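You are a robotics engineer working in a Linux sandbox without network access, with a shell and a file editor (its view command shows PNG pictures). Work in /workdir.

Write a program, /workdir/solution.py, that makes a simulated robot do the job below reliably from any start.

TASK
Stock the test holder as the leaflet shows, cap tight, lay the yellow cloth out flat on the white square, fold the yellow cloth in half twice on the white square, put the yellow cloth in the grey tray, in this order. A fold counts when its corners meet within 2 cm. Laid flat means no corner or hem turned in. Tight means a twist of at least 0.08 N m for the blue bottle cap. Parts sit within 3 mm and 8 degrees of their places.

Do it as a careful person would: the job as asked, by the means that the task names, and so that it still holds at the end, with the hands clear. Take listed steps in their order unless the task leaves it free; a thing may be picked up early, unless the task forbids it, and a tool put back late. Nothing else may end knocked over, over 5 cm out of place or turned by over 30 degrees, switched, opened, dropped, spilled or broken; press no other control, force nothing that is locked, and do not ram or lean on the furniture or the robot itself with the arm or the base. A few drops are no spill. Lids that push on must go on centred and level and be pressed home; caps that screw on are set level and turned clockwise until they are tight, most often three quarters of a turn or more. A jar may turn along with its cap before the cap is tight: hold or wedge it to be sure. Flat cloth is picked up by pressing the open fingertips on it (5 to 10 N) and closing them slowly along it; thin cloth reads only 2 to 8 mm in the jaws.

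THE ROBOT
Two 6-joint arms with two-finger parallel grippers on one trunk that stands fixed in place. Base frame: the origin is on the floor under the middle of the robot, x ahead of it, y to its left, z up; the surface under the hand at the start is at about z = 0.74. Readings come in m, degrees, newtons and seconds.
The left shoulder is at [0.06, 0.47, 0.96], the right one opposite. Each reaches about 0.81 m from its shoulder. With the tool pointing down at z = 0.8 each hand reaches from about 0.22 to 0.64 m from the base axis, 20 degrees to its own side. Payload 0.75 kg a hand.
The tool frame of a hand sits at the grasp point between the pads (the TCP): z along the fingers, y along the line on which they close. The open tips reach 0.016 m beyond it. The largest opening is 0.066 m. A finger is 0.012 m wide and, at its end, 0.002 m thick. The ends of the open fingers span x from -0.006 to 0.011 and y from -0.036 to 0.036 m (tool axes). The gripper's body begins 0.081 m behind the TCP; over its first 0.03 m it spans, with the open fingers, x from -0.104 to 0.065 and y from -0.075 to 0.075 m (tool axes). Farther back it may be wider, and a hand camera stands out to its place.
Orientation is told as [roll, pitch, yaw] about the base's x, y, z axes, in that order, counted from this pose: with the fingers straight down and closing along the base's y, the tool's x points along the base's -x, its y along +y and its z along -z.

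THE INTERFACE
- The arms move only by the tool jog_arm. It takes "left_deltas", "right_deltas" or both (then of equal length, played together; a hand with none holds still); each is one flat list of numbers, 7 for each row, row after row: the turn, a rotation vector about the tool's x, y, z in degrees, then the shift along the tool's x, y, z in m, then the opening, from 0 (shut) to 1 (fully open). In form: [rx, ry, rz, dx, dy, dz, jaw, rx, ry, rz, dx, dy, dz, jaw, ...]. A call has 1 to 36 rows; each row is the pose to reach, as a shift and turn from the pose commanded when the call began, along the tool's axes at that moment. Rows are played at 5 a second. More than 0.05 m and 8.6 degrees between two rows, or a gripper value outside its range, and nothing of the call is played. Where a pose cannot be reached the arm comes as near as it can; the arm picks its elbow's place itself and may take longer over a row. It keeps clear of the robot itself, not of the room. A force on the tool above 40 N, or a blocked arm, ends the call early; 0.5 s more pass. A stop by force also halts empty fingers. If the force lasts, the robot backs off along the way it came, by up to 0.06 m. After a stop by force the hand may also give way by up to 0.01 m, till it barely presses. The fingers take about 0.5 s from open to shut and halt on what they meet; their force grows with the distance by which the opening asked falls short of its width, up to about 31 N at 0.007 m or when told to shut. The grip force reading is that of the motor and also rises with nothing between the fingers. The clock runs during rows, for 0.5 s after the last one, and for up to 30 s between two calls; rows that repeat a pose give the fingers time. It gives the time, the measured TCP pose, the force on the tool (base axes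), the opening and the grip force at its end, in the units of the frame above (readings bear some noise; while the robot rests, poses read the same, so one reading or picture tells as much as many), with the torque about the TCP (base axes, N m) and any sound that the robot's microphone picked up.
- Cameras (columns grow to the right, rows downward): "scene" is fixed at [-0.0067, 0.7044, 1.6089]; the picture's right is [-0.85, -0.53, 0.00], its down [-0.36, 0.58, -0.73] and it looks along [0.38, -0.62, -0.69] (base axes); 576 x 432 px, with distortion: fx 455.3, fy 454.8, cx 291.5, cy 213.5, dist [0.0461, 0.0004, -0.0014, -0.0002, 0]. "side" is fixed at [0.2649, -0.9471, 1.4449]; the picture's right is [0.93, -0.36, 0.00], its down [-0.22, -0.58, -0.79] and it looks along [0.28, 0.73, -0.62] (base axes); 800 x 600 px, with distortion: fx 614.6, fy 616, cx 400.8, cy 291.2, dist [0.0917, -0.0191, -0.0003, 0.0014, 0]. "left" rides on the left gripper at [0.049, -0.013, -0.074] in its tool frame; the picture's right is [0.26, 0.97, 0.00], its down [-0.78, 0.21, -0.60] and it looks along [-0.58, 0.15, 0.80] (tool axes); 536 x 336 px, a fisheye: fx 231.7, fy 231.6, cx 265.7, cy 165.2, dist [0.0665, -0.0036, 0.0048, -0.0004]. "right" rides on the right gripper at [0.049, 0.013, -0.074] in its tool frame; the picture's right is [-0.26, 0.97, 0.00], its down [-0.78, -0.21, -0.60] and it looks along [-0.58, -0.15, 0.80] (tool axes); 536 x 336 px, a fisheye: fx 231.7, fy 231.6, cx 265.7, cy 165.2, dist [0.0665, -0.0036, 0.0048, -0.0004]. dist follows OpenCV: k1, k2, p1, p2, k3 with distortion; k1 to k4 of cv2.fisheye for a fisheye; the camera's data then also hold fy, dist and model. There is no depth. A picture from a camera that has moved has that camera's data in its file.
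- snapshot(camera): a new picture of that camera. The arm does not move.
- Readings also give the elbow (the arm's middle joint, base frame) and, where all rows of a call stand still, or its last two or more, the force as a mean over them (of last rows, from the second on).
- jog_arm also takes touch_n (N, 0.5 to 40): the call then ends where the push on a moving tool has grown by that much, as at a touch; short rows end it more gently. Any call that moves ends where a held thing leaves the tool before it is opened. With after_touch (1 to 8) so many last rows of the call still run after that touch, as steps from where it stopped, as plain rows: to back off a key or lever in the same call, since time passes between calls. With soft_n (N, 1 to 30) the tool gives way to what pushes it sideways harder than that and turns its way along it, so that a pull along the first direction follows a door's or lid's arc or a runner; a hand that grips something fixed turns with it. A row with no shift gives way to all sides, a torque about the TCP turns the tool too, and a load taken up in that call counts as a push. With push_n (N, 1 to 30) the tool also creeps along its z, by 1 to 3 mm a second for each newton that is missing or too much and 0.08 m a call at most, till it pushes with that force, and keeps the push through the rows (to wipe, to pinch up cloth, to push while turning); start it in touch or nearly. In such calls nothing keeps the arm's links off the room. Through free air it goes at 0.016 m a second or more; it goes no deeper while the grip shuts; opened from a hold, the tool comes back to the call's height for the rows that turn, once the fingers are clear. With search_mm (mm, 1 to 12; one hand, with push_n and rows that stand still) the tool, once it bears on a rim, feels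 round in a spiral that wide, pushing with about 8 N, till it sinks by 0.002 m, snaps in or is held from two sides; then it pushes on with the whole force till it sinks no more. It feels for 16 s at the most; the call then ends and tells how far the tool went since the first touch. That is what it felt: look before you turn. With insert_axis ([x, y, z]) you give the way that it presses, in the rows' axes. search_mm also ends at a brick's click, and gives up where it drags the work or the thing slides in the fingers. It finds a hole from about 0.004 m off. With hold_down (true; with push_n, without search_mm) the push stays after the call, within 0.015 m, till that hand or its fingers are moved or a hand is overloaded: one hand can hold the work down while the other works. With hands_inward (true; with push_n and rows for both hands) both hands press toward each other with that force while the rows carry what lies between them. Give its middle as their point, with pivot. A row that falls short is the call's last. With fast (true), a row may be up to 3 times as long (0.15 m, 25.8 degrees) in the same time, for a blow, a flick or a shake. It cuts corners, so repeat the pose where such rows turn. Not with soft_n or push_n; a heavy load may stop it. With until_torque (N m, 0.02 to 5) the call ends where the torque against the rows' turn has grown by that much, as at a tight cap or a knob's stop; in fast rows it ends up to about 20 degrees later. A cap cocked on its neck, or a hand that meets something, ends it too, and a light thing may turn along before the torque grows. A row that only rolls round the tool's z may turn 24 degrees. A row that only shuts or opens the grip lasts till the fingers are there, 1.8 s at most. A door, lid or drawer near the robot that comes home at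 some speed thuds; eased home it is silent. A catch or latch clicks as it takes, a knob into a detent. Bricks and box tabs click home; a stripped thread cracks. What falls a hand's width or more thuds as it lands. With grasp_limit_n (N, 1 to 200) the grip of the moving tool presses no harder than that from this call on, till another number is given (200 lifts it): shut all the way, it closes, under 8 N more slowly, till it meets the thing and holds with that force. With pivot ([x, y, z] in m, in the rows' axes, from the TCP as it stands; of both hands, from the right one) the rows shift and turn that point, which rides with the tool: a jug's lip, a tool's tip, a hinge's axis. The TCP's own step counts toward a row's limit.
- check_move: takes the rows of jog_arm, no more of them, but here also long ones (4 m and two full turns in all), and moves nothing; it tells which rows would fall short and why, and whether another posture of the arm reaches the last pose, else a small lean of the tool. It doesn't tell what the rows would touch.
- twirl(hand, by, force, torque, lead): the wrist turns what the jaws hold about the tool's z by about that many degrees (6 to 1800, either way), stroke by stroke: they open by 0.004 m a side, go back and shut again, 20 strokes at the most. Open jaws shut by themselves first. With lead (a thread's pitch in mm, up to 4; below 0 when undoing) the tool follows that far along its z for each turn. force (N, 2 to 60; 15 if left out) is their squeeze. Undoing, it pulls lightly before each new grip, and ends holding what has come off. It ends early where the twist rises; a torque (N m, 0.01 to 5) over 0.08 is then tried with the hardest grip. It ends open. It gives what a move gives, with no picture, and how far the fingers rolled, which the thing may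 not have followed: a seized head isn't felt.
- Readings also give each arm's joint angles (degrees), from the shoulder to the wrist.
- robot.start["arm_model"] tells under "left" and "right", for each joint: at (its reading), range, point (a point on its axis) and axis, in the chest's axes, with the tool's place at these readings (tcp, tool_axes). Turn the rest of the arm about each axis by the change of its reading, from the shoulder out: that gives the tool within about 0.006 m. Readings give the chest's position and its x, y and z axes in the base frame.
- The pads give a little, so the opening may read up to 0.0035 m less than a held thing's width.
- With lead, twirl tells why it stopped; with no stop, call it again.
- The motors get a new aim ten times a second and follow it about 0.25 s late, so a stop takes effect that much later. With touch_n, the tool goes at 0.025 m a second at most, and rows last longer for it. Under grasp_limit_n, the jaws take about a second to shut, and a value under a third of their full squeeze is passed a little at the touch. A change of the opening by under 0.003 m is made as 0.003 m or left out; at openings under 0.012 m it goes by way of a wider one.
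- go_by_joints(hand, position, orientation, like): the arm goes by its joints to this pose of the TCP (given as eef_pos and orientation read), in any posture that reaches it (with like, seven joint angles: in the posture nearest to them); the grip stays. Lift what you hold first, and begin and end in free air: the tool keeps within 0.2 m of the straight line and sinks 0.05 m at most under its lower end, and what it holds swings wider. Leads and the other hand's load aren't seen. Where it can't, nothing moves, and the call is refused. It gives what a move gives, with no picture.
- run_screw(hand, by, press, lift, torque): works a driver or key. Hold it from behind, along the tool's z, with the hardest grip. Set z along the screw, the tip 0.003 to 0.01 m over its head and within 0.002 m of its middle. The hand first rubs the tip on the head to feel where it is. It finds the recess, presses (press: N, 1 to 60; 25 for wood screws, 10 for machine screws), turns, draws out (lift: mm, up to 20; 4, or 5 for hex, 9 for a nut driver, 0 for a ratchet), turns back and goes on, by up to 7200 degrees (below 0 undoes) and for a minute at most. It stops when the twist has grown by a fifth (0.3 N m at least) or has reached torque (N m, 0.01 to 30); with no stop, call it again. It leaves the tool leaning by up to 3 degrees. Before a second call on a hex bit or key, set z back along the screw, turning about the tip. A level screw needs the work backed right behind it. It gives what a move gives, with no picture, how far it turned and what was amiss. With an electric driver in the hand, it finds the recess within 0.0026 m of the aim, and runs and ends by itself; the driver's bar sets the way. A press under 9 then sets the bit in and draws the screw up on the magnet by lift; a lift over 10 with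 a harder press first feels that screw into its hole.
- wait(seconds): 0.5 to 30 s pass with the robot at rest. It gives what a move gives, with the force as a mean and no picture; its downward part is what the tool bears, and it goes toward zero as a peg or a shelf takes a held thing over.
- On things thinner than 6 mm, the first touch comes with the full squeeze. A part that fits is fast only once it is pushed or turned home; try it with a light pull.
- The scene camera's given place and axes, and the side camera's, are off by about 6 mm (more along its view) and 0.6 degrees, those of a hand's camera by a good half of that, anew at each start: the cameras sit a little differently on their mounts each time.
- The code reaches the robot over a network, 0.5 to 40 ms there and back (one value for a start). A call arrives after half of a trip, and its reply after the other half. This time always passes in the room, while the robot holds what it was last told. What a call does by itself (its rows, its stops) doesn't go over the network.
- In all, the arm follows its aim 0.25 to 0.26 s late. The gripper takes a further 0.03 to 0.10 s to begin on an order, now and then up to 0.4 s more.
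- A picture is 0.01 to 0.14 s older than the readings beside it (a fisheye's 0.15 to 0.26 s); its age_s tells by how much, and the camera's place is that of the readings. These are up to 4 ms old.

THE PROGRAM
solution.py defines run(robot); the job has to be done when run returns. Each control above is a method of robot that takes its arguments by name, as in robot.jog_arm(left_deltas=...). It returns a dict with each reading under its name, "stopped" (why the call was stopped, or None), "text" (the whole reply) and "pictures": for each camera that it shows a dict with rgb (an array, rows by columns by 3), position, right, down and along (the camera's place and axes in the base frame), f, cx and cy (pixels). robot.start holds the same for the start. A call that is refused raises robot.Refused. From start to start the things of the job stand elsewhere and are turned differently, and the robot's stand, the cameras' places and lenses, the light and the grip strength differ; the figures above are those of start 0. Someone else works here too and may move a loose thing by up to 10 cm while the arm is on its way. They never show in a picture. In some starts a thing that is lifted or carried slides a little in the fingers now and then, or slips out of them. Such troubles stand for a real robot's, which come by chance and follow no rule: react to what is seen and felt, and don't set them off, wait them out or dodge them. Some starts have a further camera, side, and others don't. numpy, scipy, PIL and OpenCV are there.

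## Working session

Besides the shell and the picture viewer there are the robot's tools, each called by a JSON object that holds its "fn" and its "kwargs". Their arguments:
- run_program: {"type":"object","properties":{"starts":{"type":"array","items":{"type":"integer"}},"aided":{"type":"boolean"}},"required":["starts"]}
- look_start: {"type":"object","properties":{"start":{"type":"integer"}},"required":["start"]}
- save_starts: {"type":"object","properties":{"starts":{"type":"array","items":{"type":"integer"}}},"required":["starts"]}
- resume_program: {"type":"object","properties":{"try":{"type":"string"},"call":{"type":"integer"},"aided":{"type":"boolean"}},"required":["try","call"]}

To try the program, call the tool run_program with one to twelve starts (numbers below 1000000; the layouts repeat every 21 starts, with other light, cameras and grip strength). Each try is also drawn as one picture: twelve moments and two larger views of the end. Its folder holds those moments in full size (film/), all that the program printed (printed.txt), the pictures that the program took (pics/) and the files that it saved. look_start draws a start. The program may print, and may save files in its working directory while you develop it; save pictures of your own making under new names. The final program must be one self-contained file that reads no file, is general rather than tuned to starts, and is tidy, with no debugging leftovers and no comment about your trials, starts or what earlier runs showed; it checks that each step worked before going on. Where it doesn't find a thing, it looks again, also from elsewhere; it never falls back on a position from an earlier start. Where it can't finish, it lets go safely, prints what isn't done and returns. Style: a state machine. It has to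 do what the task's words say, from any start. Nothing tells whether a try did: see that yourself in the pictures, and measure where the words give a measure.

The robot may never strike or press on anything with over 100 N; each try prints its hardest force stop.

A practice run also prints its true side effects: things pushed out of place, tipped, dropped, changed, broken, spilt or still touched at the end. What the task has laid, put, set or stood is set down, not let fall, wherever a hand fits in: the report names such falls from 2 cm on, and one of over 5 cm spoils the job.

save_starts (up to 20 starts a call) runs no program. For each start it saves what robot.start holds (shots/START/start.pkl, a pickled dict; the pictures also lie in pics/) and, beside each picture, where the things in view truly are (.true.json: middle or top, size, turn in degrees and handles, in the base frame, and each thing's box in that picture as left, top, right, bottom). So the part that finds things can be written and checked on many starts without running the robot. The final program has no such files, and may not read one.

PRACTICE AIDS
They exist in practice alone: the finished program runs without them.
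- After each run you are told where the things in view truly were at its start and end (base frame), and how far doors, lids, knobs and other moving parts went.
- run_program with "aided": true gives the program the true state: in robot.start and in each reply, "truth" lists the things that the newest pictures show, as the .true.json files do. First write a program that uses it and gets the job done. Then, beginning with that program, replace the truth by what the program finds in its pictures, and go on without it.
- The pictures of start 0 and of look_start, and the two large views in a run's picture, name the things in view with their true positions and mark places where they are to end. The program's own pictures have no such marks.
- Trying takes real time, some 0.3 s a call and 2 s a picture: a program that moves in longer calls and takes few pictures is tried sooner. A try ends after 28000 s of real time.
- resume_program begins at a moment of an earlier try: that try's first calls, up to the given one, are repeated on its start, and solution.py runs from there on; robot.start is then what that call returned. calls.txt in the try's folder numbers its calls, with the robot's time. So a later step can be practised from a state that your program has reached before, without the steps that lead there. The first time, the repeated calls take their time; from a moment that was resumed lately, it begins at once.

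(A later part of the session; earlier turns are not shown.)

View /workdir/view/b.png

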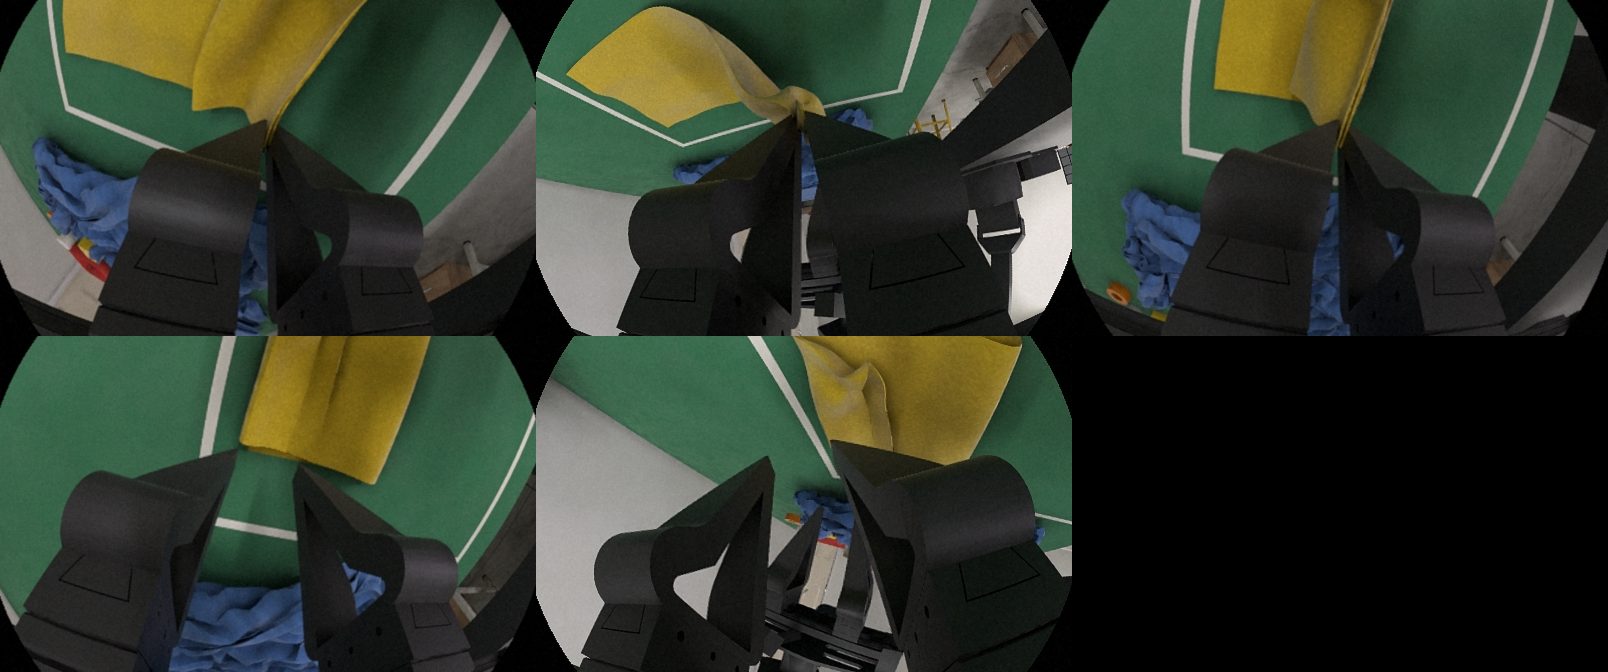

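```bash
cd /workdir; wc -l src/*.py; grep -n "^class \|^def " src/i_cloth.py
```

```text
   179 src/a_geometry.py
   310 src/b_arm.py
   237 src/c_views.py
   207 src/d_shapes.py
   328 src/e_scene.py
   249 src/f_room.py
   183 src/g_parts.py
   231 src/h_stock.py
   970 src/i_cloth.py
   236 src/j_job.py
  3130 total
9:def flat(heading):
13:class Tip:
20:class Outline:
143:class Pinch:
163:class EdgePinch:
220:class FoldPinch(EdgePinch):
226:class Hands:
430:class Course:
494:class Draw(Course):
509:class Tow(Draw):
539:class Lay(Draw):
581:class Lift(Course):
602:class Slide(Course):
683:class Spreading:
752:class FirstFold(Course):
802:class SecondFold(Course):
918:class Stow(Course):
```

```bash
cd /workdir; awk '/^class EdgePinch/,/^class Stow/' src/i_cloth.py
```

```text
class EdgePinch:
    """Takes all layers at an edge. One fingertip holds them down, while the other, a little lower, scrapes
    over the bench from outside and pushes them up into a ridge."""

    OUTSIDE, INSIDE, DROP, BITE, MOST_TILT, PUSH, DRAG = 0.005, 0.034, 0.0015, 0.0006, 14.0, 5.0, 4.5

    def __init__(self, hands, arm, edge, inward, side, least_lean=-40):
        self.hands, self.arm, self.least_lean = hands, arm, least_lean
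        self.spot, self.inward, self.span = edge + flat(inward) * self.INSIDE, toward(inward), self.OUTSIDE + self.INSIDE
        self.heading, self.sense, self.correction = inward + side, -np.sign(side), 0.0
        self.cost, self.shut = hands.pose(arm, self.middle, self.heading, True, least_lean, self.tilt_at(0.0))
        if self.shut and (arm.joints_for(*self.pose, margin=1.0) is None
                          or hands.place.clearance([self.pose], self.span, cloth=False)[0] < 0.004):
            self.cost, self.shut = np.inf, None

    @property
    def middle(self):
        return self.hands.point(self.spot, self.DROP / 2)

    @property
    def pose(self):
        return self.shut and self.pose_at(self.span)

    def tilt_at(self, opening):
        return self.sense * min(np.degrees(np.arctan2(self.DROP, opening + 0.002)), self.MOST_TILT)

    def pose_at(self, opening):
        (p, R), T = self.shut, rotation(toward(self.heading) * np.radians(self.tilt_at(opening) - self.tilt_at(0.0) + self.sense * self.correction))
        return self.middle + T @ (p - self.middle) - self.inward * opening / 2, T @ R

    def push_at(self, opening, drag):
        return self.arm.command_to_push(self.arm.joints_for(*self.pose_at(opening), margin=-9.0), self.inward * drag - UP * self.PUSH)

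    def feel_tilt(self):
        """Feel at what heights the outer fingertip meets the bench and the inner one the cloth, and set the tilt
        so that the outer one bears first."""
        arm, heights = self.arm, []
        self.hands.lead({arm: [(self.pose[0] + UP * height, self.pose[1]) for height in (0.014, 0.003)]}, step=0.008)
        for side in (1, -1):
            self.correction = 4.0 * side
            play({arm: [self.push_at(self.span, 0.0)] * 2})
            across = arm.pose[1][:, 1] * np.sign(arm.pose[1][:, 1] @ self.inward)
            heights.append((self.hands.tip(arm) - side * across * (self.span / 2 + 0.002))[2])
        self.correction = np.degrees((np.clip(heights[1] - heights[0], 0.0, 0.004) + self.BITE - self.DROP) / (self.span + 0.004))
        note("felt", np.round((np.array(heights) - self.hands.place.bench) * 1e3, 2), round(self.correction, 1))

    def shift(self, vector):
        self.spot, self.shut = self.spot + vector[:2], (self.shut[0] + vector, self.shut[1])

    def move_to_edge(self, outward, inset):
        """Look from just above, and move the pinch to the edge, at some distance from the corner that lies in a direction."""
        view, hem = self.hands.place.look(self.arm), self.spot - self.inward[:2] * self.INSIDE
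        side = self.hands.edge(view, hem + self.inward[:2] * 0.02 + outward[:2] * inset, -outward, 0.015)
        self.shift(-outward * (side or 0.0))
        self.shift(self.inward * (self.hands.edge(view, hem - outward[:2] * (0.004 + (side or 0.0)), self.inward, 0.015) or 0.0))


class FoldPinch(EdgePinch):
    """Takes all layers at a fold, which is thicker than a hem and spreads when it is pressed."""

    OUTSIDE, INSIDE, DROP = 0.012, 0.028, 0.003


class Hands:
    """Handles cloth, with one hand or with both side by side."""

    OPENING, PUSH, THINNEST, SINGLE = 0.046, 4.0, 0.0008, 0.0027
    TIP, TIP_WIDTH = np.array([0.004, 0.0, 0.016]), 0.0085

    def __init__(self, place):
        self.place = place

    def point(self, xy, height=0.0):
        return at_height(xy, self.place.bench + height)

    def pose(self, arm, tip, heading, level, least_lean=-40, tilt=0.0):
        """The cost and the pose that bring the fingertips to a point, closing across a heading. If `level`, the
        hand leans toward that heading, so that the line between them has no other tilt than the given one."""
        best, way = (np.inf, None), heading if level else arm.heading_to(tip)
        steepest = 55 + 29 * ramp(tip[2] - self.place.bench, 0.03, 0.12)
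        for lean in np.arange(steepest, least_lean if level else max(least_lean, 0), -2):
            R = tool_axes(way, lean, heading - way)
            if max(R[2, 0], abs(R[2, 1])) > np.sin(np.radians(steepest - 14)) and steepest < 70:
                continue
            R = rotation(toward(heading) * np.radians(tilt)) @ R
            p = tip - R @ self.TIP + UP * (abs(R[2, 0]) * self.TIP_WIDTH / 2 + self.floor(arm))
            q = arm.joints_for(p, R)
            cost = np.inf if q is None else arm.strain(q) + (lean / 45) ** 2 + 0.2 - 0.9 * R[:, 2] @ toward(arm.heading_to(tip))
            if cost < best[0]:
                best = cost, (p, R)
        return best

    @staticmethod
    def floor(arm):
        """How much higher than reckoned a hand meets the bench, going by its last pinches of a single layer."""
        return np.median(arm.touches[-3:]) if arm.touches else 0.0

    def tip(self, arm):
        p, R = arm.pose
        return p + R @ self.TIP

    def edge(self, view, point, inward, reach):
        """How far inward from a point a picture shows the cloth to begin, or None if no edge shows within reach."""
        steps, edges = np.arange(-reach, reach, 0.0005), []
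        for aside in np.linspace(-0.008, 0.008, 5):
            X = self.point(point, 0.001) + steps[:, None] * inward + aside * np.cross(UP, inward)
            pixels = view.pixels(X)
            seen = view.sees(X, pixels)
            first = np.argmax(seen & (likeness("cloth", view.colours(pixels)) > 0.5))
            edges += [steps[first]] * bool(first > 1 and seen[first - 2])
        note("edge", np.array(edges) * 1e3)
        return np.median(edges) if edges else None

    def pinches(self, arm, outline, point, heading):
        """The ways to pinch the cloth near a point, the best first; it is best with the given heading."""
        ways = []
        for change in (0, 22, -22, 45, -45, 68, -68, 90):
            spot = outline.spot_near(point, heading + change + 90, self.OPENING)
            for flip in (0, 180) if spot is not None else ():
                ways.append(Pinch(self, arm, spot, heading + change + flip, spot - point))
                ways[-1].cost += abs(change) / 25 + (norm(spot - point) - self.OPENING / 2 - 0.01) / 0.02
        return sorted((pinch for pinch in ways if pinch.pose), key=lambda pinch: pinch.cost)

    def pairs(self, options, gap):
        """Those pairs of pinches that leave a gap between the arms, the best first."""
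        return [pair for pair in sorted(options, key=lambda pair: pair[0].cost + pair[1].cost) if pair[0].pose and pair[1].pose
                and Arm.gap_to(*self.place.arms, *(pinch.arm.joints_for(*pinch.pose, margin=0.0) for pinch in pair)) > gap]

    def approach(self, poses, opening):
        """Take each hand to a pose, whichever has to go first."""
        for attempt in range(4):
            try:
                for arm in list(poses)[::(-1) ** attempt]:
                    self.place.travel(arm, poses[arm], opening=opening)
                return
            except Blocked:
                if attempt == 3:
                    raise
                if attempt > 0:
                    self.place.park_both()

    def hover(self, poses, opening):
        """Take the hands over their poses, a little farther apart than these; a hand that has none keeps away."""
        if len(poses) == 1:
            self.place.park(self.place.other(*poses))
        middle, stands = np.mean([p for p, _ in poses.values()], 0), {}
        for arm, (p, R) in poses.items():
            aside = p + UP * 0.06 + unit(p - middle) * 0.012
            stands[arm] = (p + UP * 0.06 if arm.joints_for(aside, R) is None else aside), R
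        self.approach(stands, opening)

    def lead(self, ways, **options):
        """Lead the hands through their poses, and on to the last even if the cloth slips."""
        while not move(ways, **options):
            for arm in ways:
                arm.check_stop()
            arm, way = next(iter(ways.items()))
            nearest = int(np.argmin([norm(p - arm.pose[0]) for p, _ in way]))
            note("lead stopped", arm.stopped, [(a.opening, a.squeeze) for a in ways])
            ways = {arm: way[nearest:] for arm, way in ways.items()}

    def shift(self, poses, vector, **options):
        self.lead({arm: [(p + vector, R)] for arm, (p, R) in poses.items()}, **options)

    def close_on(self, poses, pushes):
        """Come down on the cloth and close the fingers slowly. `pushes` gives an arm's commands for some openings."""
        self.shift(poses, UP * 0.014, step=0.015)
        rows = {arm: arm.commands_for([arm.joints_for(p + UP * 0.003, R, margin=-9.0)] * 3) + pushes(arm, [arm.opening]) * 3
                for arm, (p, R) in poses.items()}
        while True:
            count = 1 + int(max(arm.opening for arm in poses) / 0.004)
            if play({arm: rows.pop(arm, []) + pushes(arm, np.r_[np.linspace(arm.opening, 0.0, count)[1:], 0.0]) for arm in poses}, 0.0, count):
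                return
            note("closing stopped", [(arm.stopped, arm.opening) for arm in poses])
            for arm in poses:
                arm.check_stop()
                arm.jaw = arm.opening / arm.MAX_OPENING

    def nip(self, poses, opening):
        """Press the open fingertips on the cloth, close them along it and lift them a little."""
        self.close_on(poses, lambda arm, openings: [arm.command_to_push(arm.joints_for(*poses[arm], margin=-9.0), -UP * self.PUSH)] * len(openings))
        heights = {arm: self.tip(arm)[2] - abs(R[2, 0]) * self.TIP_WIDTH / 2 - self.place.bench for arm, (_, R) in poses.items()}
        self.shift(poses, UP * 0.012, step=0.006, rest=2)
        for arm, height in heights.items():
            if arm.opening < self.SINGLE:
                arm.touches.append(np.clip(height - 0.002, -0.012, 0.004))
        note("took", opening, [(arm.hand[0], arm.opening) for arm in poses])

    def scrape(self, pinches):
        """Take the cloth by its edge and lift it a little."""
        of = {pinch.arm: pinch for pinch in pinches}
        self.close_on({arm: pinch.pose for arm, pinch in of.items()},
                      lambda arm, openings: [of[arm].push_at(opening, of[arm].DRAG * (opening < arm.opening)) for opening in openings])
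        note("shut", *[(self.tip(arm) - self.point(pinch.spot)) * 1e3 for arm, pinch in of.items()])
        self.shift({arm: pinch.shut for arm, pinch in of.items()}, UP * 0.014, step=0.006, rest=2)
        note("scraped", [(arm.hand[0], arm.opening) for arm in of])

    def lay_back(self, pinches):
        """Let an edge that has been scraped up down again."""
        poses, inward = {pinch.arm: pinch.shut for pinch in pinches}, pinches[0].inward
        span, back = pinches[0].span, pinches[0].INSIDE - 0.022
        self.shift(poses, UP * 0.014 - inward * back, step=0.006)
        self.shift(poses, UP * 0.014 - inward * (back + span / 3), step=0.004, opening=span)
        self.shift(poses, UP * 0.04 - inward * (back + span / 3), step=0.015)

    def take(self, pinches, retry):
        self.hover({pinch.arm: pinch.pose for pinch in pinches}, self.OPENING)
        self.grasp(pinches, retry)

    def grasp(self, pinches, retry):
        """Pinch the cloth up with each hand; one that comes up empty may try again with a wider span."""
        poses = {pinch.arm: pinch.pose for pinch in pinches}
        self.nip(poses, self.OPENING)
        for pinch in pinches if retry else ():
            arm, (p, R) = pinch.arm, pinch.pose
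            if arm.opening < self.THINNEST and arm.joints_for(p + pinch.inward * 0.01, R) is not None:
                arm.move([(p + UP * 0.03, R)])
                arm.grip(self.OPENING + 0.012)
                self.nip({arm: (p + pinch.inward * 0.01, R)}, self.OPENING + 0.012)
        if min(arm.opening for arm in poses) < self.THINNEST:
            self.open_out(poses)
            raise Moved("the fingers did not get hold of the cloth")

    def open_out(self, poses):
        """Open the fingertips lightly pressed down, which flattens what they pinched."""
        self.shift(poses, UP * -0.006, step=0.005)
        self.shift(poses, UP * -0.006, rest=6, opening=self.OPENING + 0.003)
        self.lead({arm: [(p + UP * height, R) for height in (0.015, 0.06)] for arm, (p, R) in poses.items()}, step=0.02)

    def stretch(self):
        """Draw the hands apart until the cloth between them is taut. Gives their distance."""
        left, right = arms = self.place.arms
        poses, span = [arm.pose for arm in arms], self.tip(left) - self.tip(right)
        for more in np.arange(0.016, 0.33 - norm(span), 0.016):
            self.lead({arm: [(p + unit(span) * more * share, R)] for arm, (p, R), share in zip(arms, poses, (0.5, -0.5))})
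            short = norm(span) + more - norm(self.tip(left) - self.tip(right))
            if short > 0.011 or min(left.opening, right.opening) < self.THINNEST:
                break
        note("stretch", round(norm(span), 3), round(norm(self.tip(left) - self.tip(right)), 3), left.opening, right.opening)
        return norm(self.tip(left) - self.tip(right))

    def look(self, centre, z=0.003):
        """The cloth's outline, seen from both sides if it can be."""
        place, views, stands = self.place, [], {}
        for arm in place.arms:
            side = np.sign(arm.chain.shoulder[1])
            way = np.array([centre[0] - 0.08, centre[1] + 0.19 * side, 0.0]) - at_height(arm.chain.shoulder, 0.0)
            if norm(way) < 0.66:
                stands[arm] = at_height(arm.chain.shoulder + unit(way) * np.clip(norm(way), 0.28, 0.52), place.bench + 0.28)
            else:
                place.park(arm)
        for lean in (8, 32):
            self.approach({arm: (p, tool_axes(heading_of(centre - p[:2]) - 12 * np.sign(arm.chain.shoulder[1]), lean))
                           for arm, p in stands.items()}, Arm.MAX_OPENING)
            views += [place.look(arm) for arm in stands]
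        note(views=views)
        return Outline(views, place.bench + z)

    def find(self, spots, z):
        """The cloth's whole outline, looked for at one place after another."""
        for spot in spots:
            with contextlib.suppress(Moved):
                outline = self.look(spot, z)
                return outline if outline.whole else self.look(outline.centre, z)
        raise Moved("the cloth is not to be seen")


class Course:
    """A way to take the cloth with one hand or two, carry it, and lay it down so that it trails behind them.

    A station is the point between the hands, its height, and the share of the turn that they have made.
    """

    OPENING = Hands.OPENING

    def __init__(self, hands, pinches, turn):
< truncated lines 277-499 >
...          yield from cls.between(hands, spot, end, turn, middle)

        return cls.best(itertools.islice(courses(), 150), "slide the cloth", 1)

    def run(self):
        hands, inward = self.hands, self.pinches[0].inward
        poses, goals = {pinch.arm: pinch.pose for pinch in self.pinches}, self.poses_at((self.end, 0.0, 1.0), self.taut)
        hands.hover(poses, 0.004)
        hands.shift(poses, UP * 0.003, step=0.015)
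        play({arm: [arm.command_to_push(arm.joints_for(*pose, margin=-9.0), -UP * self.PUSH)] for arm, pose in poses.items()})
        note("pressed", *[(hands.tip(pinch.arm) - hands.point(pinch.spot)) * 1e3 for pinch in self.pinches])
        aims = dict(goals)
        for _ in range(4):
            hands.shift(aims, 0.0, step=0.01, force=-UP * self.PUSH - inward * self.DRAG)
            shorts = {arm: at_height((p - arm.pose[0])[:2], 0.0) for arm, (p, _) in goals.items()}
            note("short", *[short * 1e3 for short in shorts.values()])
            if max(-short @ inward for short in shorts.values()) < 0.004 * len(poses):
                break
            aims = {arm: (p + 0.6 * shorts[arm], R) for arm, (p, R) in aims.items()}
        self.follow([(self.end, 0.02, 1.0), (self.end, 0.06, 1.0)], self.taut, 0.025)


class Spreading:
    """Chooses the steps that lead to a flat cloth on the square. It is opened up at a home where both hands reach
    it well, slid from there to its aim, and straightened by short pulls on its corners."""

    MOST_SLIDES, MOST_STRAIGHTENINGS = 9, 4

    def __init__(self, hands):
        self.hands, self.tried = hands, []
        self.slides = self.straightenings = 0
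        self.just_laid = self.just_slid = False
        square = hands.place.square.origin[:2]
        for share in np.linspace(0, 1, 5):
            self.aim = square - [0.02 * share, 0.006 + 0.016 * share]
            if hands.pose(hands.place.arms[1], hands.point(self.aim - [0.0, 0.1]), 90, True)[1]:
                break
        self.home = np.array([min(square[0] + 0.015, 0.45), min(self.aim[1] - 0.06, 0.04)])

    @property
    def leniency(self):
        return min(self.straightenings / 3, 1.0)

    def slide(self, outline):
        if not outline.is_open(self.just_slid) or self.slides >= self.MOST_SLIDES or self.straightenings >= self.MOST_STRAIGHTENINGS:
            return None
        gains = np.zeros(4)
        if norm(outline.centre - self.aim) < 0.035 and not outline.lies_flat(self.leniency):
            self.straightenings += 1
            gains = outline.slack() / 0.004 - [3 * any(norm(corner - xy) < 0.05 for xy in self.tried[:1]) for corner in outline.corners]
        with contextlib.suppress(NoWay):
            return Slide.by_corner(self.hands, outline, self.aim, gains)

    def pull(self, outline):
        if self.just_laid and outline.share > 0.72 and abs(outline.axis_near(0)) < 20:
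            with contextlib.suppress(NoWay):
                return Slide.by_far_hem(self.hands, outline, self.aim)

    def lay(self, outline):
        """The likeliest way to lay the cloth out by one of its hems; toward the robot is better than away from it."""
        best = np.inf, None
        for cost, *tips in outline.hems(self.tried)[:5] if norm(outline.centre - self.home) < 0.13 or outline.share > 0.6 else ():
            if cost > min(best[0] - 1, 7):
                break
            with contextlib.suppress(Failed):
                lay = Lay.plan(self.hands, outline, tips, self.home)
                best = min(best, (cost + 0.4 * lay.cost + 1.8 * lay.away * ramp(outline.share, 0.4, 0.7), lay), key=lambda option: option[0])
        return best[1]

    def fetch(self, outline):
        """A way to bring the cloth home: it is lifted off the tray, or drawn over the bench."""
        middle = self.home if norm(outline.centre - self.home) > 0.05 else self.home + [0.0, 0.08]
        if np.abs(self.hands.place.tray.own(self.hands.point(outline.centre))[:2]).max() < Tray.HALF + 0.03:
            return Lift.plan(self.hands, outline, middle)
        return Tow.plan(self.hands, outline, middle, self.tried)

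    def step(self, outline):
        """Do the next step. Gives where the cloth should then be."""
        course = self.pull(outline) or self.slide(outline) or self.lay(outline) or self.fetch(outline)
        note(course=course)
        self.slides += 1
        if not isinstance(course, Slide):
            self.slides = self.straightenings = 0
        self.just_laid = isinstance(course, Lay) and not course.away
        self.just_slid = isinstance(course, Slide) and len(course.pinches) == 1 and outline.is_open(False)
        self.tried += [pinch.spot for pinch in course.pinches]
        course.run()
        self.tried = [self.hands.tip(pinch.arm)[:2] for pinch in course.pinches]
        return course.middle


class FirstFold(Course):
    """Lifts the cloth along its middle, so that its halves hang together, turns it in the air and lays it down
    toward the right, where the fold can then be reached."""

    HANG = CLOTH_SIDE / 2 - Hands.OPENING / 2
    INSET, SPREAD, SHIFTS = 0.0045, 0.004, (-0.009, -0.003)

    def __init__(self, hands, pinches, turn, edge, spare):
        super().__init__(hands, pinches, turn)
        self.way = flat(-90)
        self.end, self.middle = edge - self.way * hands.OPENING / 2, edge - self.way * CLOTH_SIDE / 4
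        start, shares = self.end - self.way * (self.HANG + spare), np.linspace(0, 1, 2 + int(abs(turn) / 20))
        self.rise = [(self.here, 0.03, 0.0)] + [(self.here + (start - self.here) * share, self.HANG + 0.045, share) for share in shares]
        self.fall = [(start + self.way * 0.005, self.HANG + max(0.6 * spare - 0.011, 0.004), 1.0), (self.end - self.way * 0.02, 0.024, 1.0), (self.end, 0.01, 1.0)]
        self.leave = [(self.end + self.way * ahead, height, 1.0) for ahead, height in ((0.01, 0.01), (0.024, 0.01), (0.024, 0.06))]
        self.rate(self.rise + self.fall + self.leave)

    def is_level(self, pinch, height, share):
        """A hand that draws the cloth toward its shoulder may lean that way."""
        return height < 0.035 and (share == 0 or self.way @ flat(pinch.arm.heading_to(self.end)) > -0.6)

    @classmethod
    def plan(cls, hands, outline):
        (x, y), along, choices = hands.place.square.origin[:2], outline.axis_near(0), []
        for arm, side, shift, flips, least_lean in zip(hands.place.arms, (along + 90, along - 90), cls.SHIFTS, ((180, 0), (180,)), (-40, 32)):
            spot = outline.midway(outline.centre + flat(side) * (outline.reach(outline.centre, side) - 0.025), along) + flat(along) * shift
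            spot = spot + flat(side) * (outline.reach(spot, side) - 0.008)
            choices.append([Pinch(hands, arm, spot, side + change + flip, -flat(side), least_lean) for change in (0, 8, -8, 16, -16) for flip in flips])
            for pinch in choices[-1]:
                pinch.cost += abs(wrap(2 * (pinch.heading - side))) / 24
        pairs = sorted(itertools.product(*choices), key=lambda pair: pair[0].cost + pair[1].cost)[:4]
        ideal = np.clip(0.03, y - Square.HALF + 0.008, y)
        return cls.best((cls(hands, pair, -90 - along, np.array([min(x - 0.005, 0.465), ideal - over]), spare)
                         for over, spare in ((0.0, 0.06), (-0.012, 0.06), (-0.022, 0.06), (0.0, 0.04), (0.01, 0.04), (0.01, 0.025), (0.02, 0.025), (0.03, 0.02))
                         for pair in pairs), "fold the cloth", 1)

    def run(self):
        hands, poses = self.hands, {pinch.arm: pinch.pose for pinch in self.pinches}
        hands.hover(poses, hands.OPENING)
        hands.shift(poses, UP * 0.025)
        for pinch in self.pinches:
            pinch.move_to_edge(self.INSET)
        hands.grasp(self.pinches, retry=False)
        width = norm(self.pinches[0].spot - self.pinches[1].spot) + self.SPREAD
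        self.follow(self.rise, width, 0.02, rest=3)
        self.follow(self.fall, width, 0.018)
        self.follow(self.leave[:1], width, Arm.STEP, opening=0.02)
        self.follow(self.leave[1:], width, 0.012)


class SecondFold(Course):
    """Takes the near end of the strip by its corners and brings it over to the far end. Where that is out of
    reach, the near end is first lifted straight up, which draws the far end nearer."""

    INSETS, SPREAD, AHEAD, RELEASE, TRIES = (0.01, 0.02), 0.002, 0.022, 0.012, 2

    def __init__(self, hands, pinches, along, length, draw, leaning):
        super().__init__(hands, pinches, 0.0)
        self.way, self.leaning, self.sides = flat(along), leaning, [toward(along + 90), toward(along - 90)]
        near = self.here - self.way * EdgePinch.INSIDE
        far, height = near + self.way * (length - draw), max(0.03 + 1.3 * draw, 0.045)
        self.middle = far - self.way * CLOTH_SIDE / 4
        self.rise = [(near + self.way * (0.01 if draw else 0.07), height, 0.0),
                     (far - self.way * (0.15 if draw else 0.175), max(0.085, 0.8 * height), 0.0), (far - self.way * 0.1, 0.085, 1.0)]
        self.land_at(far + self.way * 0.1 * draw)
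        self.rate(self.rise + self.fall + self.leave)
        self.land_at(far)

    def is_level(self, pinch, height, share):
        return not (share and self.leaning and pinch is self.pinches[1])

    def land_at(self, hem):
        self.hem, end = hem, hem - self.way * self.AHEAD
        self.fall = [(end - self.way * 0.018, 0.036, 1.0), (end, self.RELEASE, 1.0)]
        self.leave = [(end + self.way * 0.012, self.RELEASE, 1.0), (end + self.way * 0.012, 0.06, 1.0)]

    @classmethod
    def plan(cls, hands, outline):
        along, choices = outline.axis_near(0), []
        for arm, side, inset, ways in zip(hands.place.arms, (along + 90, along - 90), cls.INSETS, (((90, -40), (-90, 16)), ((90, 32), (90, 37), (90, 42)))):
            spot = outline.centre + flat(along + 180) * (outline.reach(outline.centre, along + 180) - 0.025)
            spot = spot + flat(side) * (outline.reach(spot, side) - inset)
            edge = spot + flat(along + 180) * outline.reach(spot, along + 180)
            choices.append([])
            for change, way in itertools.product((0, -7, 7), ways):
                choices[-1].append(EdgePinch(hands, arm, edge, along + change, *way))
                choices[-1][-1].cost += abs(change) / 7
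        pairs = hands.pairs(itertools.product(*choices), 0.0)[:6]
        return cls.best((cls(hands, pair, along, outline.widths(along)[1], draw, leaning)
                         for draw, leaning in [(0.0, False)] + [(draw, True) for draw in np.arange(0.0, 0.145, 0.02)]
                         for pair in pairs), "fold the cloth again", 1)

    def take_corners(self):
        """Scrape up the open corner and the one at the fold; a hand that has missed a layer tries again.
        Gives the distance between the hands."""
        hands, again = self.hands, self.pinches
        hands.shift({pinch.arm: pinch.pose for pinch in self.pinches}, UP * 0.025)
        for pinch, inset, sense in zip(self.pinches, self.INSETS, (1, -1)):
            pinch.move_to_edge(sense * np.cross(UP, pinch.inward), inset)
        width = norm(self.pinches[0].spot - self.pinches[1].spot) + self.SPREAD
        self.pinches[0].feel_tilt()
        for _ in range(self.TRIES):
            hands.scrape(again)
            again = [pinch for pinch in self.pinches if pinch.arm.opening < hands.THINNEST] or self.missed_layer()
            if not again:
                return width
            hands.lay_back(again)
        if len(again) == 1:
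            hands.lay_back([pinch for pinch in self.pinches if pinch not in again])
        raise Spoiled("the fingers did not get hold of both layers")

    def missed_layer(self):
        """Peel the open corner back and look under it. If a layer still lies there, gives the pinch, moved to its hem."""
        hands, (left, right), way = self.hands, self.pinches, at_height(self.way, 0.0)
        lead = (left.spot - right.spot) @ self.way
        hands.lead({left.arm: [(left.shut[0] + way * 0.045 + UP * 0.035, left.shut[1])],
                    right.arm: [(right.shut[0] + way * (0.025 + lead) + UP * 0.02, right.shut[1])]}, step=0.012)
        view, inside = hands.place.look(left.arm), left.spot - self.sides[0][:2] * 0.014
        hem = hands.edge(view, inside, way, left.INSIDE + 0.012)
        note("under the corner", hem and round(hem * 1e3))
        if hem is None or hem > 0.008:
            return []
        left.shift(way * (hem + left.INSIDE - 0.003))
        hands.shift({pinch.arm: pinch.shut for pinch in self.pinches}, UP * 0.016, step=0.012)
        return [left]

    def corner_trails(self):
        """Whether a corner has slipped from the fingers and lies on the bench behind the lifted end."""
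        hands, arm = self.hands, self.pinches[1].arm
        view, behind = hands.place.look(arm), hands.tip(arm)[:2] - self.way * 0.03
        edges = [hands.edge(view, behind + self.sides[0][:2] * aside, at_height(self.way, 0.0), 0.06) for aside in (0.012, 0.03, 0.048, 0.066)]
        note("trails", [edge and round(30 - edge * 1e3) for edge in edges])
        return any(edge is not None and edge < 0.022 for edge in edges)

    def find_far_corner(self, width):
        """Look where the open corner of the far end lies, and aim for it."""
        hands, way, left = self.hands, at_height(self.way, 0.0), self.sides[0]
        view, corner = hands.place.look(self.pinches[0].arm), self.hem + left[:2] * (width / 2 + self.INSETS[0])
        short = hands.edge(view, corner - left[:2] * 0.025, -way, 0.03) or 0.0
        inside = hands.edge(view, corner - way[:2] * (short + 0.02), -left, 0.02) or 0.0
        note("far corner", corner * 1e3, short * 1e3, inside * 1e3)
        found, nearer = self.hem - way[:2] * short - left[:2] * inside, -flat(self.pinches[1].arm.heading_to(self.hem))
        for shortfall in np.arange(0.0, 0.02, 0.002):
            self.land_at(found + nearer * shortfall)
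            if self.ways(self.fall + self.leave, width)[0]:
                return

    def run(self):
        hands = self.hands
        hands.hover({pinch.arm: pinch.pose for pinch in self.pinches}, self.pinches[0].span)
        width = self.take_corners()
        self.follow(self.rise[:-1], width, 0.016)
        if min(pinch.arm.opening for pinch in self.pinches) < hands.THINNEST or self.corner_trails():
            self.follow([self.rise[0], (self.here, 0.02, 0.0)], width, 0.016)
            hands.lay_back(self.pinches)
            raise Spoiled("a corner was left behind")
        self.follow(self.rise[-1:], width, 0.016)
        self.find_far_corner(width)
        self.follow(self.fall, width, 0.012)
        held = min(pinch.arm.opening for pinch in self.pinches) > hands.THINNEST
        self.follow(self.leave[:1], width, 0.004, opening=0.028)
        self.follow(self.leave[1:], width, 0.015)
        if not held:
            raise Spoiled("a corner slipped from the fingers")


class Stow(Course):
```

```bash
cd /workdir; sed -n 430,682p src/i_cloth.py
```

```text
class Course:
    """A way to take the cloth with one hand or two, carry it, and lay it down so that it trails behind them.

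    A station is the point between the hands, its height, and the share of the turn that they have made.
    """

    OPENING = Hands.OPENING

    def __init__(self, hands, pinches, turn):
        self.hands, self.pinches, self.turn = hands, pinches, turn
        self.here = np.mean([pinch.spot for pinch in pinches], 0)
        self.width = 2 * norm(pinches[0].spot - self.here)
        self.sides = [at_height(unit(pinch.spot - self.here), 0.0) for pinch in pinches]
        self.cost = sum(pinch.cost for pinch in pinches) + abs(turn) / 100

    def is_level(self, pinch, height, share):
        return height < 0.035

    def ways(self, stations, width):
        """Each hand's poses at some stations, and the cost of the worst of them."""
        hands, ways, worst = self.hands, {pinch.arm: [] for pinch in self.pinches}, 0.0
        for (xy, height, share), (pinch, side) in itertools.product(stations, zip(self.pinches, self.sides)):
            aside = about("z", self.turn * share) @ side * width / 2
            cost, pose = hands.pose(pinch.arm, hands.point(xy, height) + aside, pinch.heading + self.turn * share,
                                    self.is_level(pinch, height, share), pinch.least_lean)
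            if pose is None:
                return None, np.inf
            ways[pinch.arm].append(pose)
            worst = max(worst, cost)
        return ways, worst

    def works(self, ways, starts):
        """Whether the hands can go through their poses, clear of things and of each other."""
        if not ways or min(self.hands.place.clearance(way, self.OPENING, cloth=False).min() for way in ways.values()) < 0.002:
            return False
        counts = np.max([arm.rows_needed(way, 0.05, starts[arm]) for arm, way in ways.items()], axis=0)
        paths = [arm.path_through(way, counts, starts[arm]) for arm, way in ways.items()]
        if any(path is None for path in paths):
            return False
        return len(ways) == 1 or min(Arm.gap_to(*ways, *pair) for pair in zip(*paths)) > 0.006

    def rate(self, stations, width=None):
        """Add the cost of going through some stations; it is endless where that cannot be done."""
        ways, cost = self.ways([(self.here, 0.001, 0.0)] + stations, width or self.width) if self.cost < np.inf else (None, 0)
        self.cost += cost if self.works(ways, {pinch.arm: pinch.pose for pinch in self.pinches}) else np.inf

    def follow(self, stations, width, step, **options):
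        ways = self.ways(stations, width)[0] or self.ways(stations, self.width)[0]
        if not ways:
            raise Failed("the hands cannot carry the cloth that way")
        self.hands.lead(ways, step=step, **options)

    def poses_at(self, station, width):
        return {arm: way[0] for arm, way in self.ways([station], width)[0].items()}

    @staticmethod
    def best(courses, what, most=4):
        """The cheapest of the first few courses that can be run."""
        usable = list(itertools.islice((course for course in courses if course.cost < np.inf), most))
        if not usable:
            raise NoWay(f"the hands find no way to {what}")
        return min(usable, key=lambda course: course.cost)


class Draw(Course):
    """Draws the cloth by its edge along a heading to a point. The strip beyond the fingers hangs down, so they
    stay above it and land with a step back: then it is not turned under."""

    BACK_STEP = 0.025

    def landing(self, edge, heading):
        self.way = flat(heading)
        self.touch = edge - self.way * self.hands.OPENING / 2
        return [(self.touch + self.way * self.BACK_STEP, 0.03, 1.0), (self.touch, 0.003, 1.0)]

    def let_go(self, width):
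        self.hands.open_out(self.poses_at((self.touch, 0.0, 1.0), width))


class Tow(Draw):
    """Draws the cloth over the bench by one tip, which also pulls it out to its length."""

    def __init__(self, hands, pinch, end):
        heading = heading_of(end - pinch.spot)
        super().__init__(hands, [pinch], np.clip(wrap(heading + 180 - heading_of(pinch.inward)), -45, 45))
        self.middle = end - flat(heading) * 0.14
        landing = self.landing(end, heading)
        run = self.touch - self.here
        self.stations = [(self.here, 0.04, 0.0), (self.here + 0.45 * run, np.clip(norm(run) / 2, 0.04, 0.1), 0.5)] + landing
        self.rate(self.stations)

    @classmethod
    def plan(cls, hands, outline, goal, tried):
        way, options = unit(goal - outline.centre), []
        for arm, tip in itertools.product(hands.place.arms, outline.tips):
            end = goal + way * 0.15
            end = end - flat(arm.heading_to(end)) * max(arm.distance_to(end) - 0.66, 0)
            gain = min((tip.point - outline.centre) @ way, 0.1) + 0.5 * (end - goal) @ way
            cost = 0.3 * tip.oddness - gain / 0.02 + 2 * sum(norm(tip.point - xy) < 0.04 for xy in tried)
            if arm.distance_to(tip.point) < 0.74 and (end - tip.point) @ way > 0.06:
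                options += [(cost + pinch.cost, pinch, end) for pinch in hands.pinches(arm, outline, tip.point, heading_of(tip.inward) + 90)[:4]]
        return cls.best((cls(hands, pinch, end) for _, pinch, end in sorted(options, key=lambda option: option[0])), "get at the cloth", 1)

    def run(self):
        self.hands.take(self.pinches, retry=True)
        self.follow(self.stations, 0.0, 0.03)
        self.let_go(0.0)


class Lay(Draw):
    """Lifts the cloth by two tips, stretches it between the hands, and lays it down toward the robot or away from it."""

    HEIGHT = 0.27

    def __init__(self, hands, outline, pinches, home):
        span = pinches[0].spot - pinches[1].spot
        super().__init__(hands, pinches, wrap(90 - heading_of(span)))
        self.away = (outline.centre - self.here) @ flat(-self.turn) < 0
        heading, self.middle = (0, home) if self.away else (180, np.array([hands.place.square.origin[0] - 0.055, home[1]]))
        aloft = home - [0.02, 0.0]
        self.rise = [(self.here, 0.05, 0.0), (0.7 * self.here + 0.3 * aloft, 0.16, 0.3), (aloft, self.HEIGHT - 0.02, 1.0)]
        landing = self.landing(self.middle + flat(heading) * CLOTH_SIDE / 2, heading)
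        for run in (0.26, 0.24, 0.23, 0.22, 0.21):
            start = self.touch - self.way * run
            start[0] = np.clip(start[0], 0.26, 0.61)
            self.fall = [(start, self.HEIGHT, 1.0), (start + self.way * 0.015, 0.205, 1.0)] + landing
            if self.ways(self.fall, max(self.width, 0.2))[0]:
                break
        self.rate(self.rise + self.fall, max(self.width, 0.2))

    @classmethod
    def plan(cls, hands, outline, tips, home):
        options = []
        for ends in (tips, tips[::-1]):
            along = heading_of(ends[0].point - ends[1].point)
            if abs(wrap(90 - along)) < 125:
                options += itertools.product(*(hands.pinches(arm, outline, tip.point, along)[:5] for arm, tip in zip(hands.place.arms, ends)))
        return cls.best((cls(hands, outline, pair, home) for pair in hands.pairs(options, 0.028)[:10]), "lay the cloth down", 1)

    def run(self):
        hands = self.hands
        hands.take(self.pinches, retry=True)
        self.follow(self.rise, self.width, 0.035)
        width = hands.stretch() + 0.002
        if not self.works(self.ways(self.fall, width)[0], {arm: arm.pose for arm in hands.place.arms}):
            width = max(self.width, 0.2)
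        self.follow(self.fall[:-1], width, 0.028)
        self.follow(self.fall[-1:], width, 0.01)
        self.let_go(width)


class Lift(Course):
    """Lifts the heaped cloth clear of everything and sets it down elsewhere."""

    def __init__(self, hands, pinch, middle):
        super().__init__(hands, [pinch], 0.0)
        self.middle, arm = middle, pinch.arm
        over = [xy - flat(arm.heading_to(xy)) * max(arm.distance_to(xy) - 0.6, 0) for xy in (self.here, middle)]
        self.stations = [(self.here, 0.1, 0.0), (over[0], 0.3, 0.0), (over[1], 0.3, 0.0), (middle, 0.04, 0.0)]
        self.rate(self.stations)

    @classmethod
    def plan(cls, hands, outline, middle):
        pinches = [pinch for arm in hands.place.arms for pinch in hands.pinches(arm, outline, outline.centre, arm.heading_to(outline.centre))]
        return cls.best((cls(hands, pinch, middle) for pinch in sorted(pinches, key=lambda pinch: pinch.cost)), "lift the cloth", 1)

    def run(self):
        self.hands.take(self.pinches, retry=False)
        self.follow(self.stations, 0.0, 0.03)
        self.follow([(self.middle, 0.1, 0.0)], 0.0, 0.012, opening=Arm.MAX_OPENING)


class Slide(Course):
    """Presses the shut fingertips on the open cloth and draws it along."""

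    INSIDE, PUSH, DRAG, TRAIL = 0.02, 3.5, 3.0, 0.22
    HALF_DIAGONAL = CLOTH_SIDE / np.sqrt(2)

    def __init__(self, hands, pinches, end, turn, middle):
        super().__init__(hands, pinches, turn)
        self.end, self.middle = end, middle
        self.taut = self.width and np.clip(0.227, self.width + 0.004, self.width + 0.02)
        self.rate([(end, 0.0, 1.0), (end, 0.02, 1.0), (end, 0.06, 1.0)], self.taut)

    @classmethod
    def between(cls, hands, spot, end, *outcome):
        arm = min(hands.place.arms, key=lambda arm: max(arm.distance_to(spot), arm.distance_to(end)))
        for heading in arm.heading_to((spot + end) / 2) + np.array([0, 30, -30]):
            yield cls(hands, [Pinch(hands, arm, spot, heading, spot - end)], end, *outcome)

    @classmethod
    def by_far_hem(cls, hands, outline, aim):
        """Both hands draw the cloth away from the robot, which unrolls a near hem that is turned under."""
        ahead, corners = outline.axis_near(0), outline.corners[[0, 3]]
        spots = [corner - flat(ahead + side) * cls.INSIDE for corner, side in zip(corners, (45, -45))]
        here, turn = np.mean(spots, 0), wrap(90 - heading_of(corners[0] - corners[1]))
        behind = np.array([cls.HALF_DIAGONAL - cls.INSIDE, 0.0]) / np.sqrt(2)
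        wanted = aim + [0.01, -0.01] + behind - here

        def courses():
            for run, share in itertools.product(np.arange(np.clip(wanted[0], 0.075, 0.125), 0.04, -0.015), (1.0, 0.5, 0.0)):
                end = here + [run, np.clip(wanted[1], -0.35 * run, 0.35 * run) * share]
                pinches = [Pinch(hands, arm, spot, arm.heading_to(spot + (end - here) / 2), here - end) for arm, spot in zip(hands.place.arms, spots)]
                yield cls(hands, pinches, end, turn, end - behind)

        return cls.best(courses(), "draw the cloth out", 1)

    @classmethod
    def options(cls, corner, outward, aim):
        """The slides by a corner, each with a cost for what it leaves to be done. The cloth swings in as a trailer does."""
        spot = corner - flat(outward) * cls.INSIDE
        for swerve, run in itertools.product(np.arange(-24, 25, 4), np.arange(0.018, 0.2, 0.005)):
            turn = swerve - 2 * np.degrees(np.arctan(np.tan(np.radians(swerve / 2)) * np.exp(-run / cls.TRAIL)))
            end, diagonals = spot + run * flat(outward + swerve), np.array([flat(outward + turn + side) for side in (0, 90)])
            middle = end - diagonals[0] * (cls.HALF_DIAGONAL - cls.INSIDE)
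            short, long = np.sort(np.abs(diagonals @ (aim - middle)))
            cost = short / 0.01 + 3 * ramp(long, 0.003, 0.025) + (long + run) / 0.1 + abs(wrap(4 * (outward + turn - 45))) / 12
            yield cost + abs(swerve) / 20, spot, end, turn, middle, middle + cls.HALF_DIAGONAL * np.vstack([diagonals, -diagonals])

    @classmethod
    def by_corner(cls, hands, outline, aim, gains):
        """Bring the open cloth toward an aim; `gains` tells how much each corner is preferred."""
        place, options = hands.place, []
        for corner, opposite, gain in zip(outline.corners, np.roll(outline.corners, 2, 0), gains):
            options += [(cost - gain, *rest) for cost, *rest in cls.options(corner, heading_of(corner - opposite), aim)]

        def courses():
            for _, spot, end, turn, middle, corners in sorted(options, key=lambda option: option[0]):
                hems = hands.point(np.linspace(corners, np.roll(corners, 1, 0), 8), 0.008)
                if (any(max(arm.distance_to(spot), arm.distance_to(end)) < 0.72 for arm in place.arms)
                        and place.room_at(hems, cloth=False).min() > 0 and place.square.own(hems)[..., 0].min() > -Square.HALF - 0.04):
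                    yield from cls.between(hands, spot, end, turn, middle)

        return cls.best(itertools.islice(courses(), 150), "slide the cloth", 1)

    def run(self):
        hands, inward = self.hands, self.pinches[0].inward
        poses, goals = {pinch.arm: pinch.pose for pinch in self.pinches}, self.poses_at((self.end, 0.0, 1.0), self.taut)
        hands.hover(poses, 0.004)
        hands.shift(poses, UP * 0.003, step=0.015)
        play({arm: [arm.command_to_push(arm.joints_for(*pose, margin=-9.0), -UP * self.PUSH)] for arm, pose in poses.items()})
        note("pressed", *[(hands.tip(pinch.arm) - hands.point(pinch.spot)) * 1e3 for pinch in self.pinches])
        aims = dict(goals)
        for _ in range(4):
            hands.shift(aims, 0.0, step=0.01, force=-UP * self.PUSH - inward * self.DRAG)
            shorts = {arm: at_height((p - arm.pose[0])[:2], 0.0) for arm, (p, _) in goals.items()}
            note("short", *[short * 1e3 for short in shorts.values()])
            if max(-short @ inward for short in shorts.values()) < 0.004 * len(poses):
                break
            aims = {arm: (p + 0.6 * shorts[arm], R) for arm, (p, R) in aims.items()}
        self.follow([(self.end, 0.02, 1.0), (self.end, 0.06, 1.0)], self.taut, 0.025)
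```

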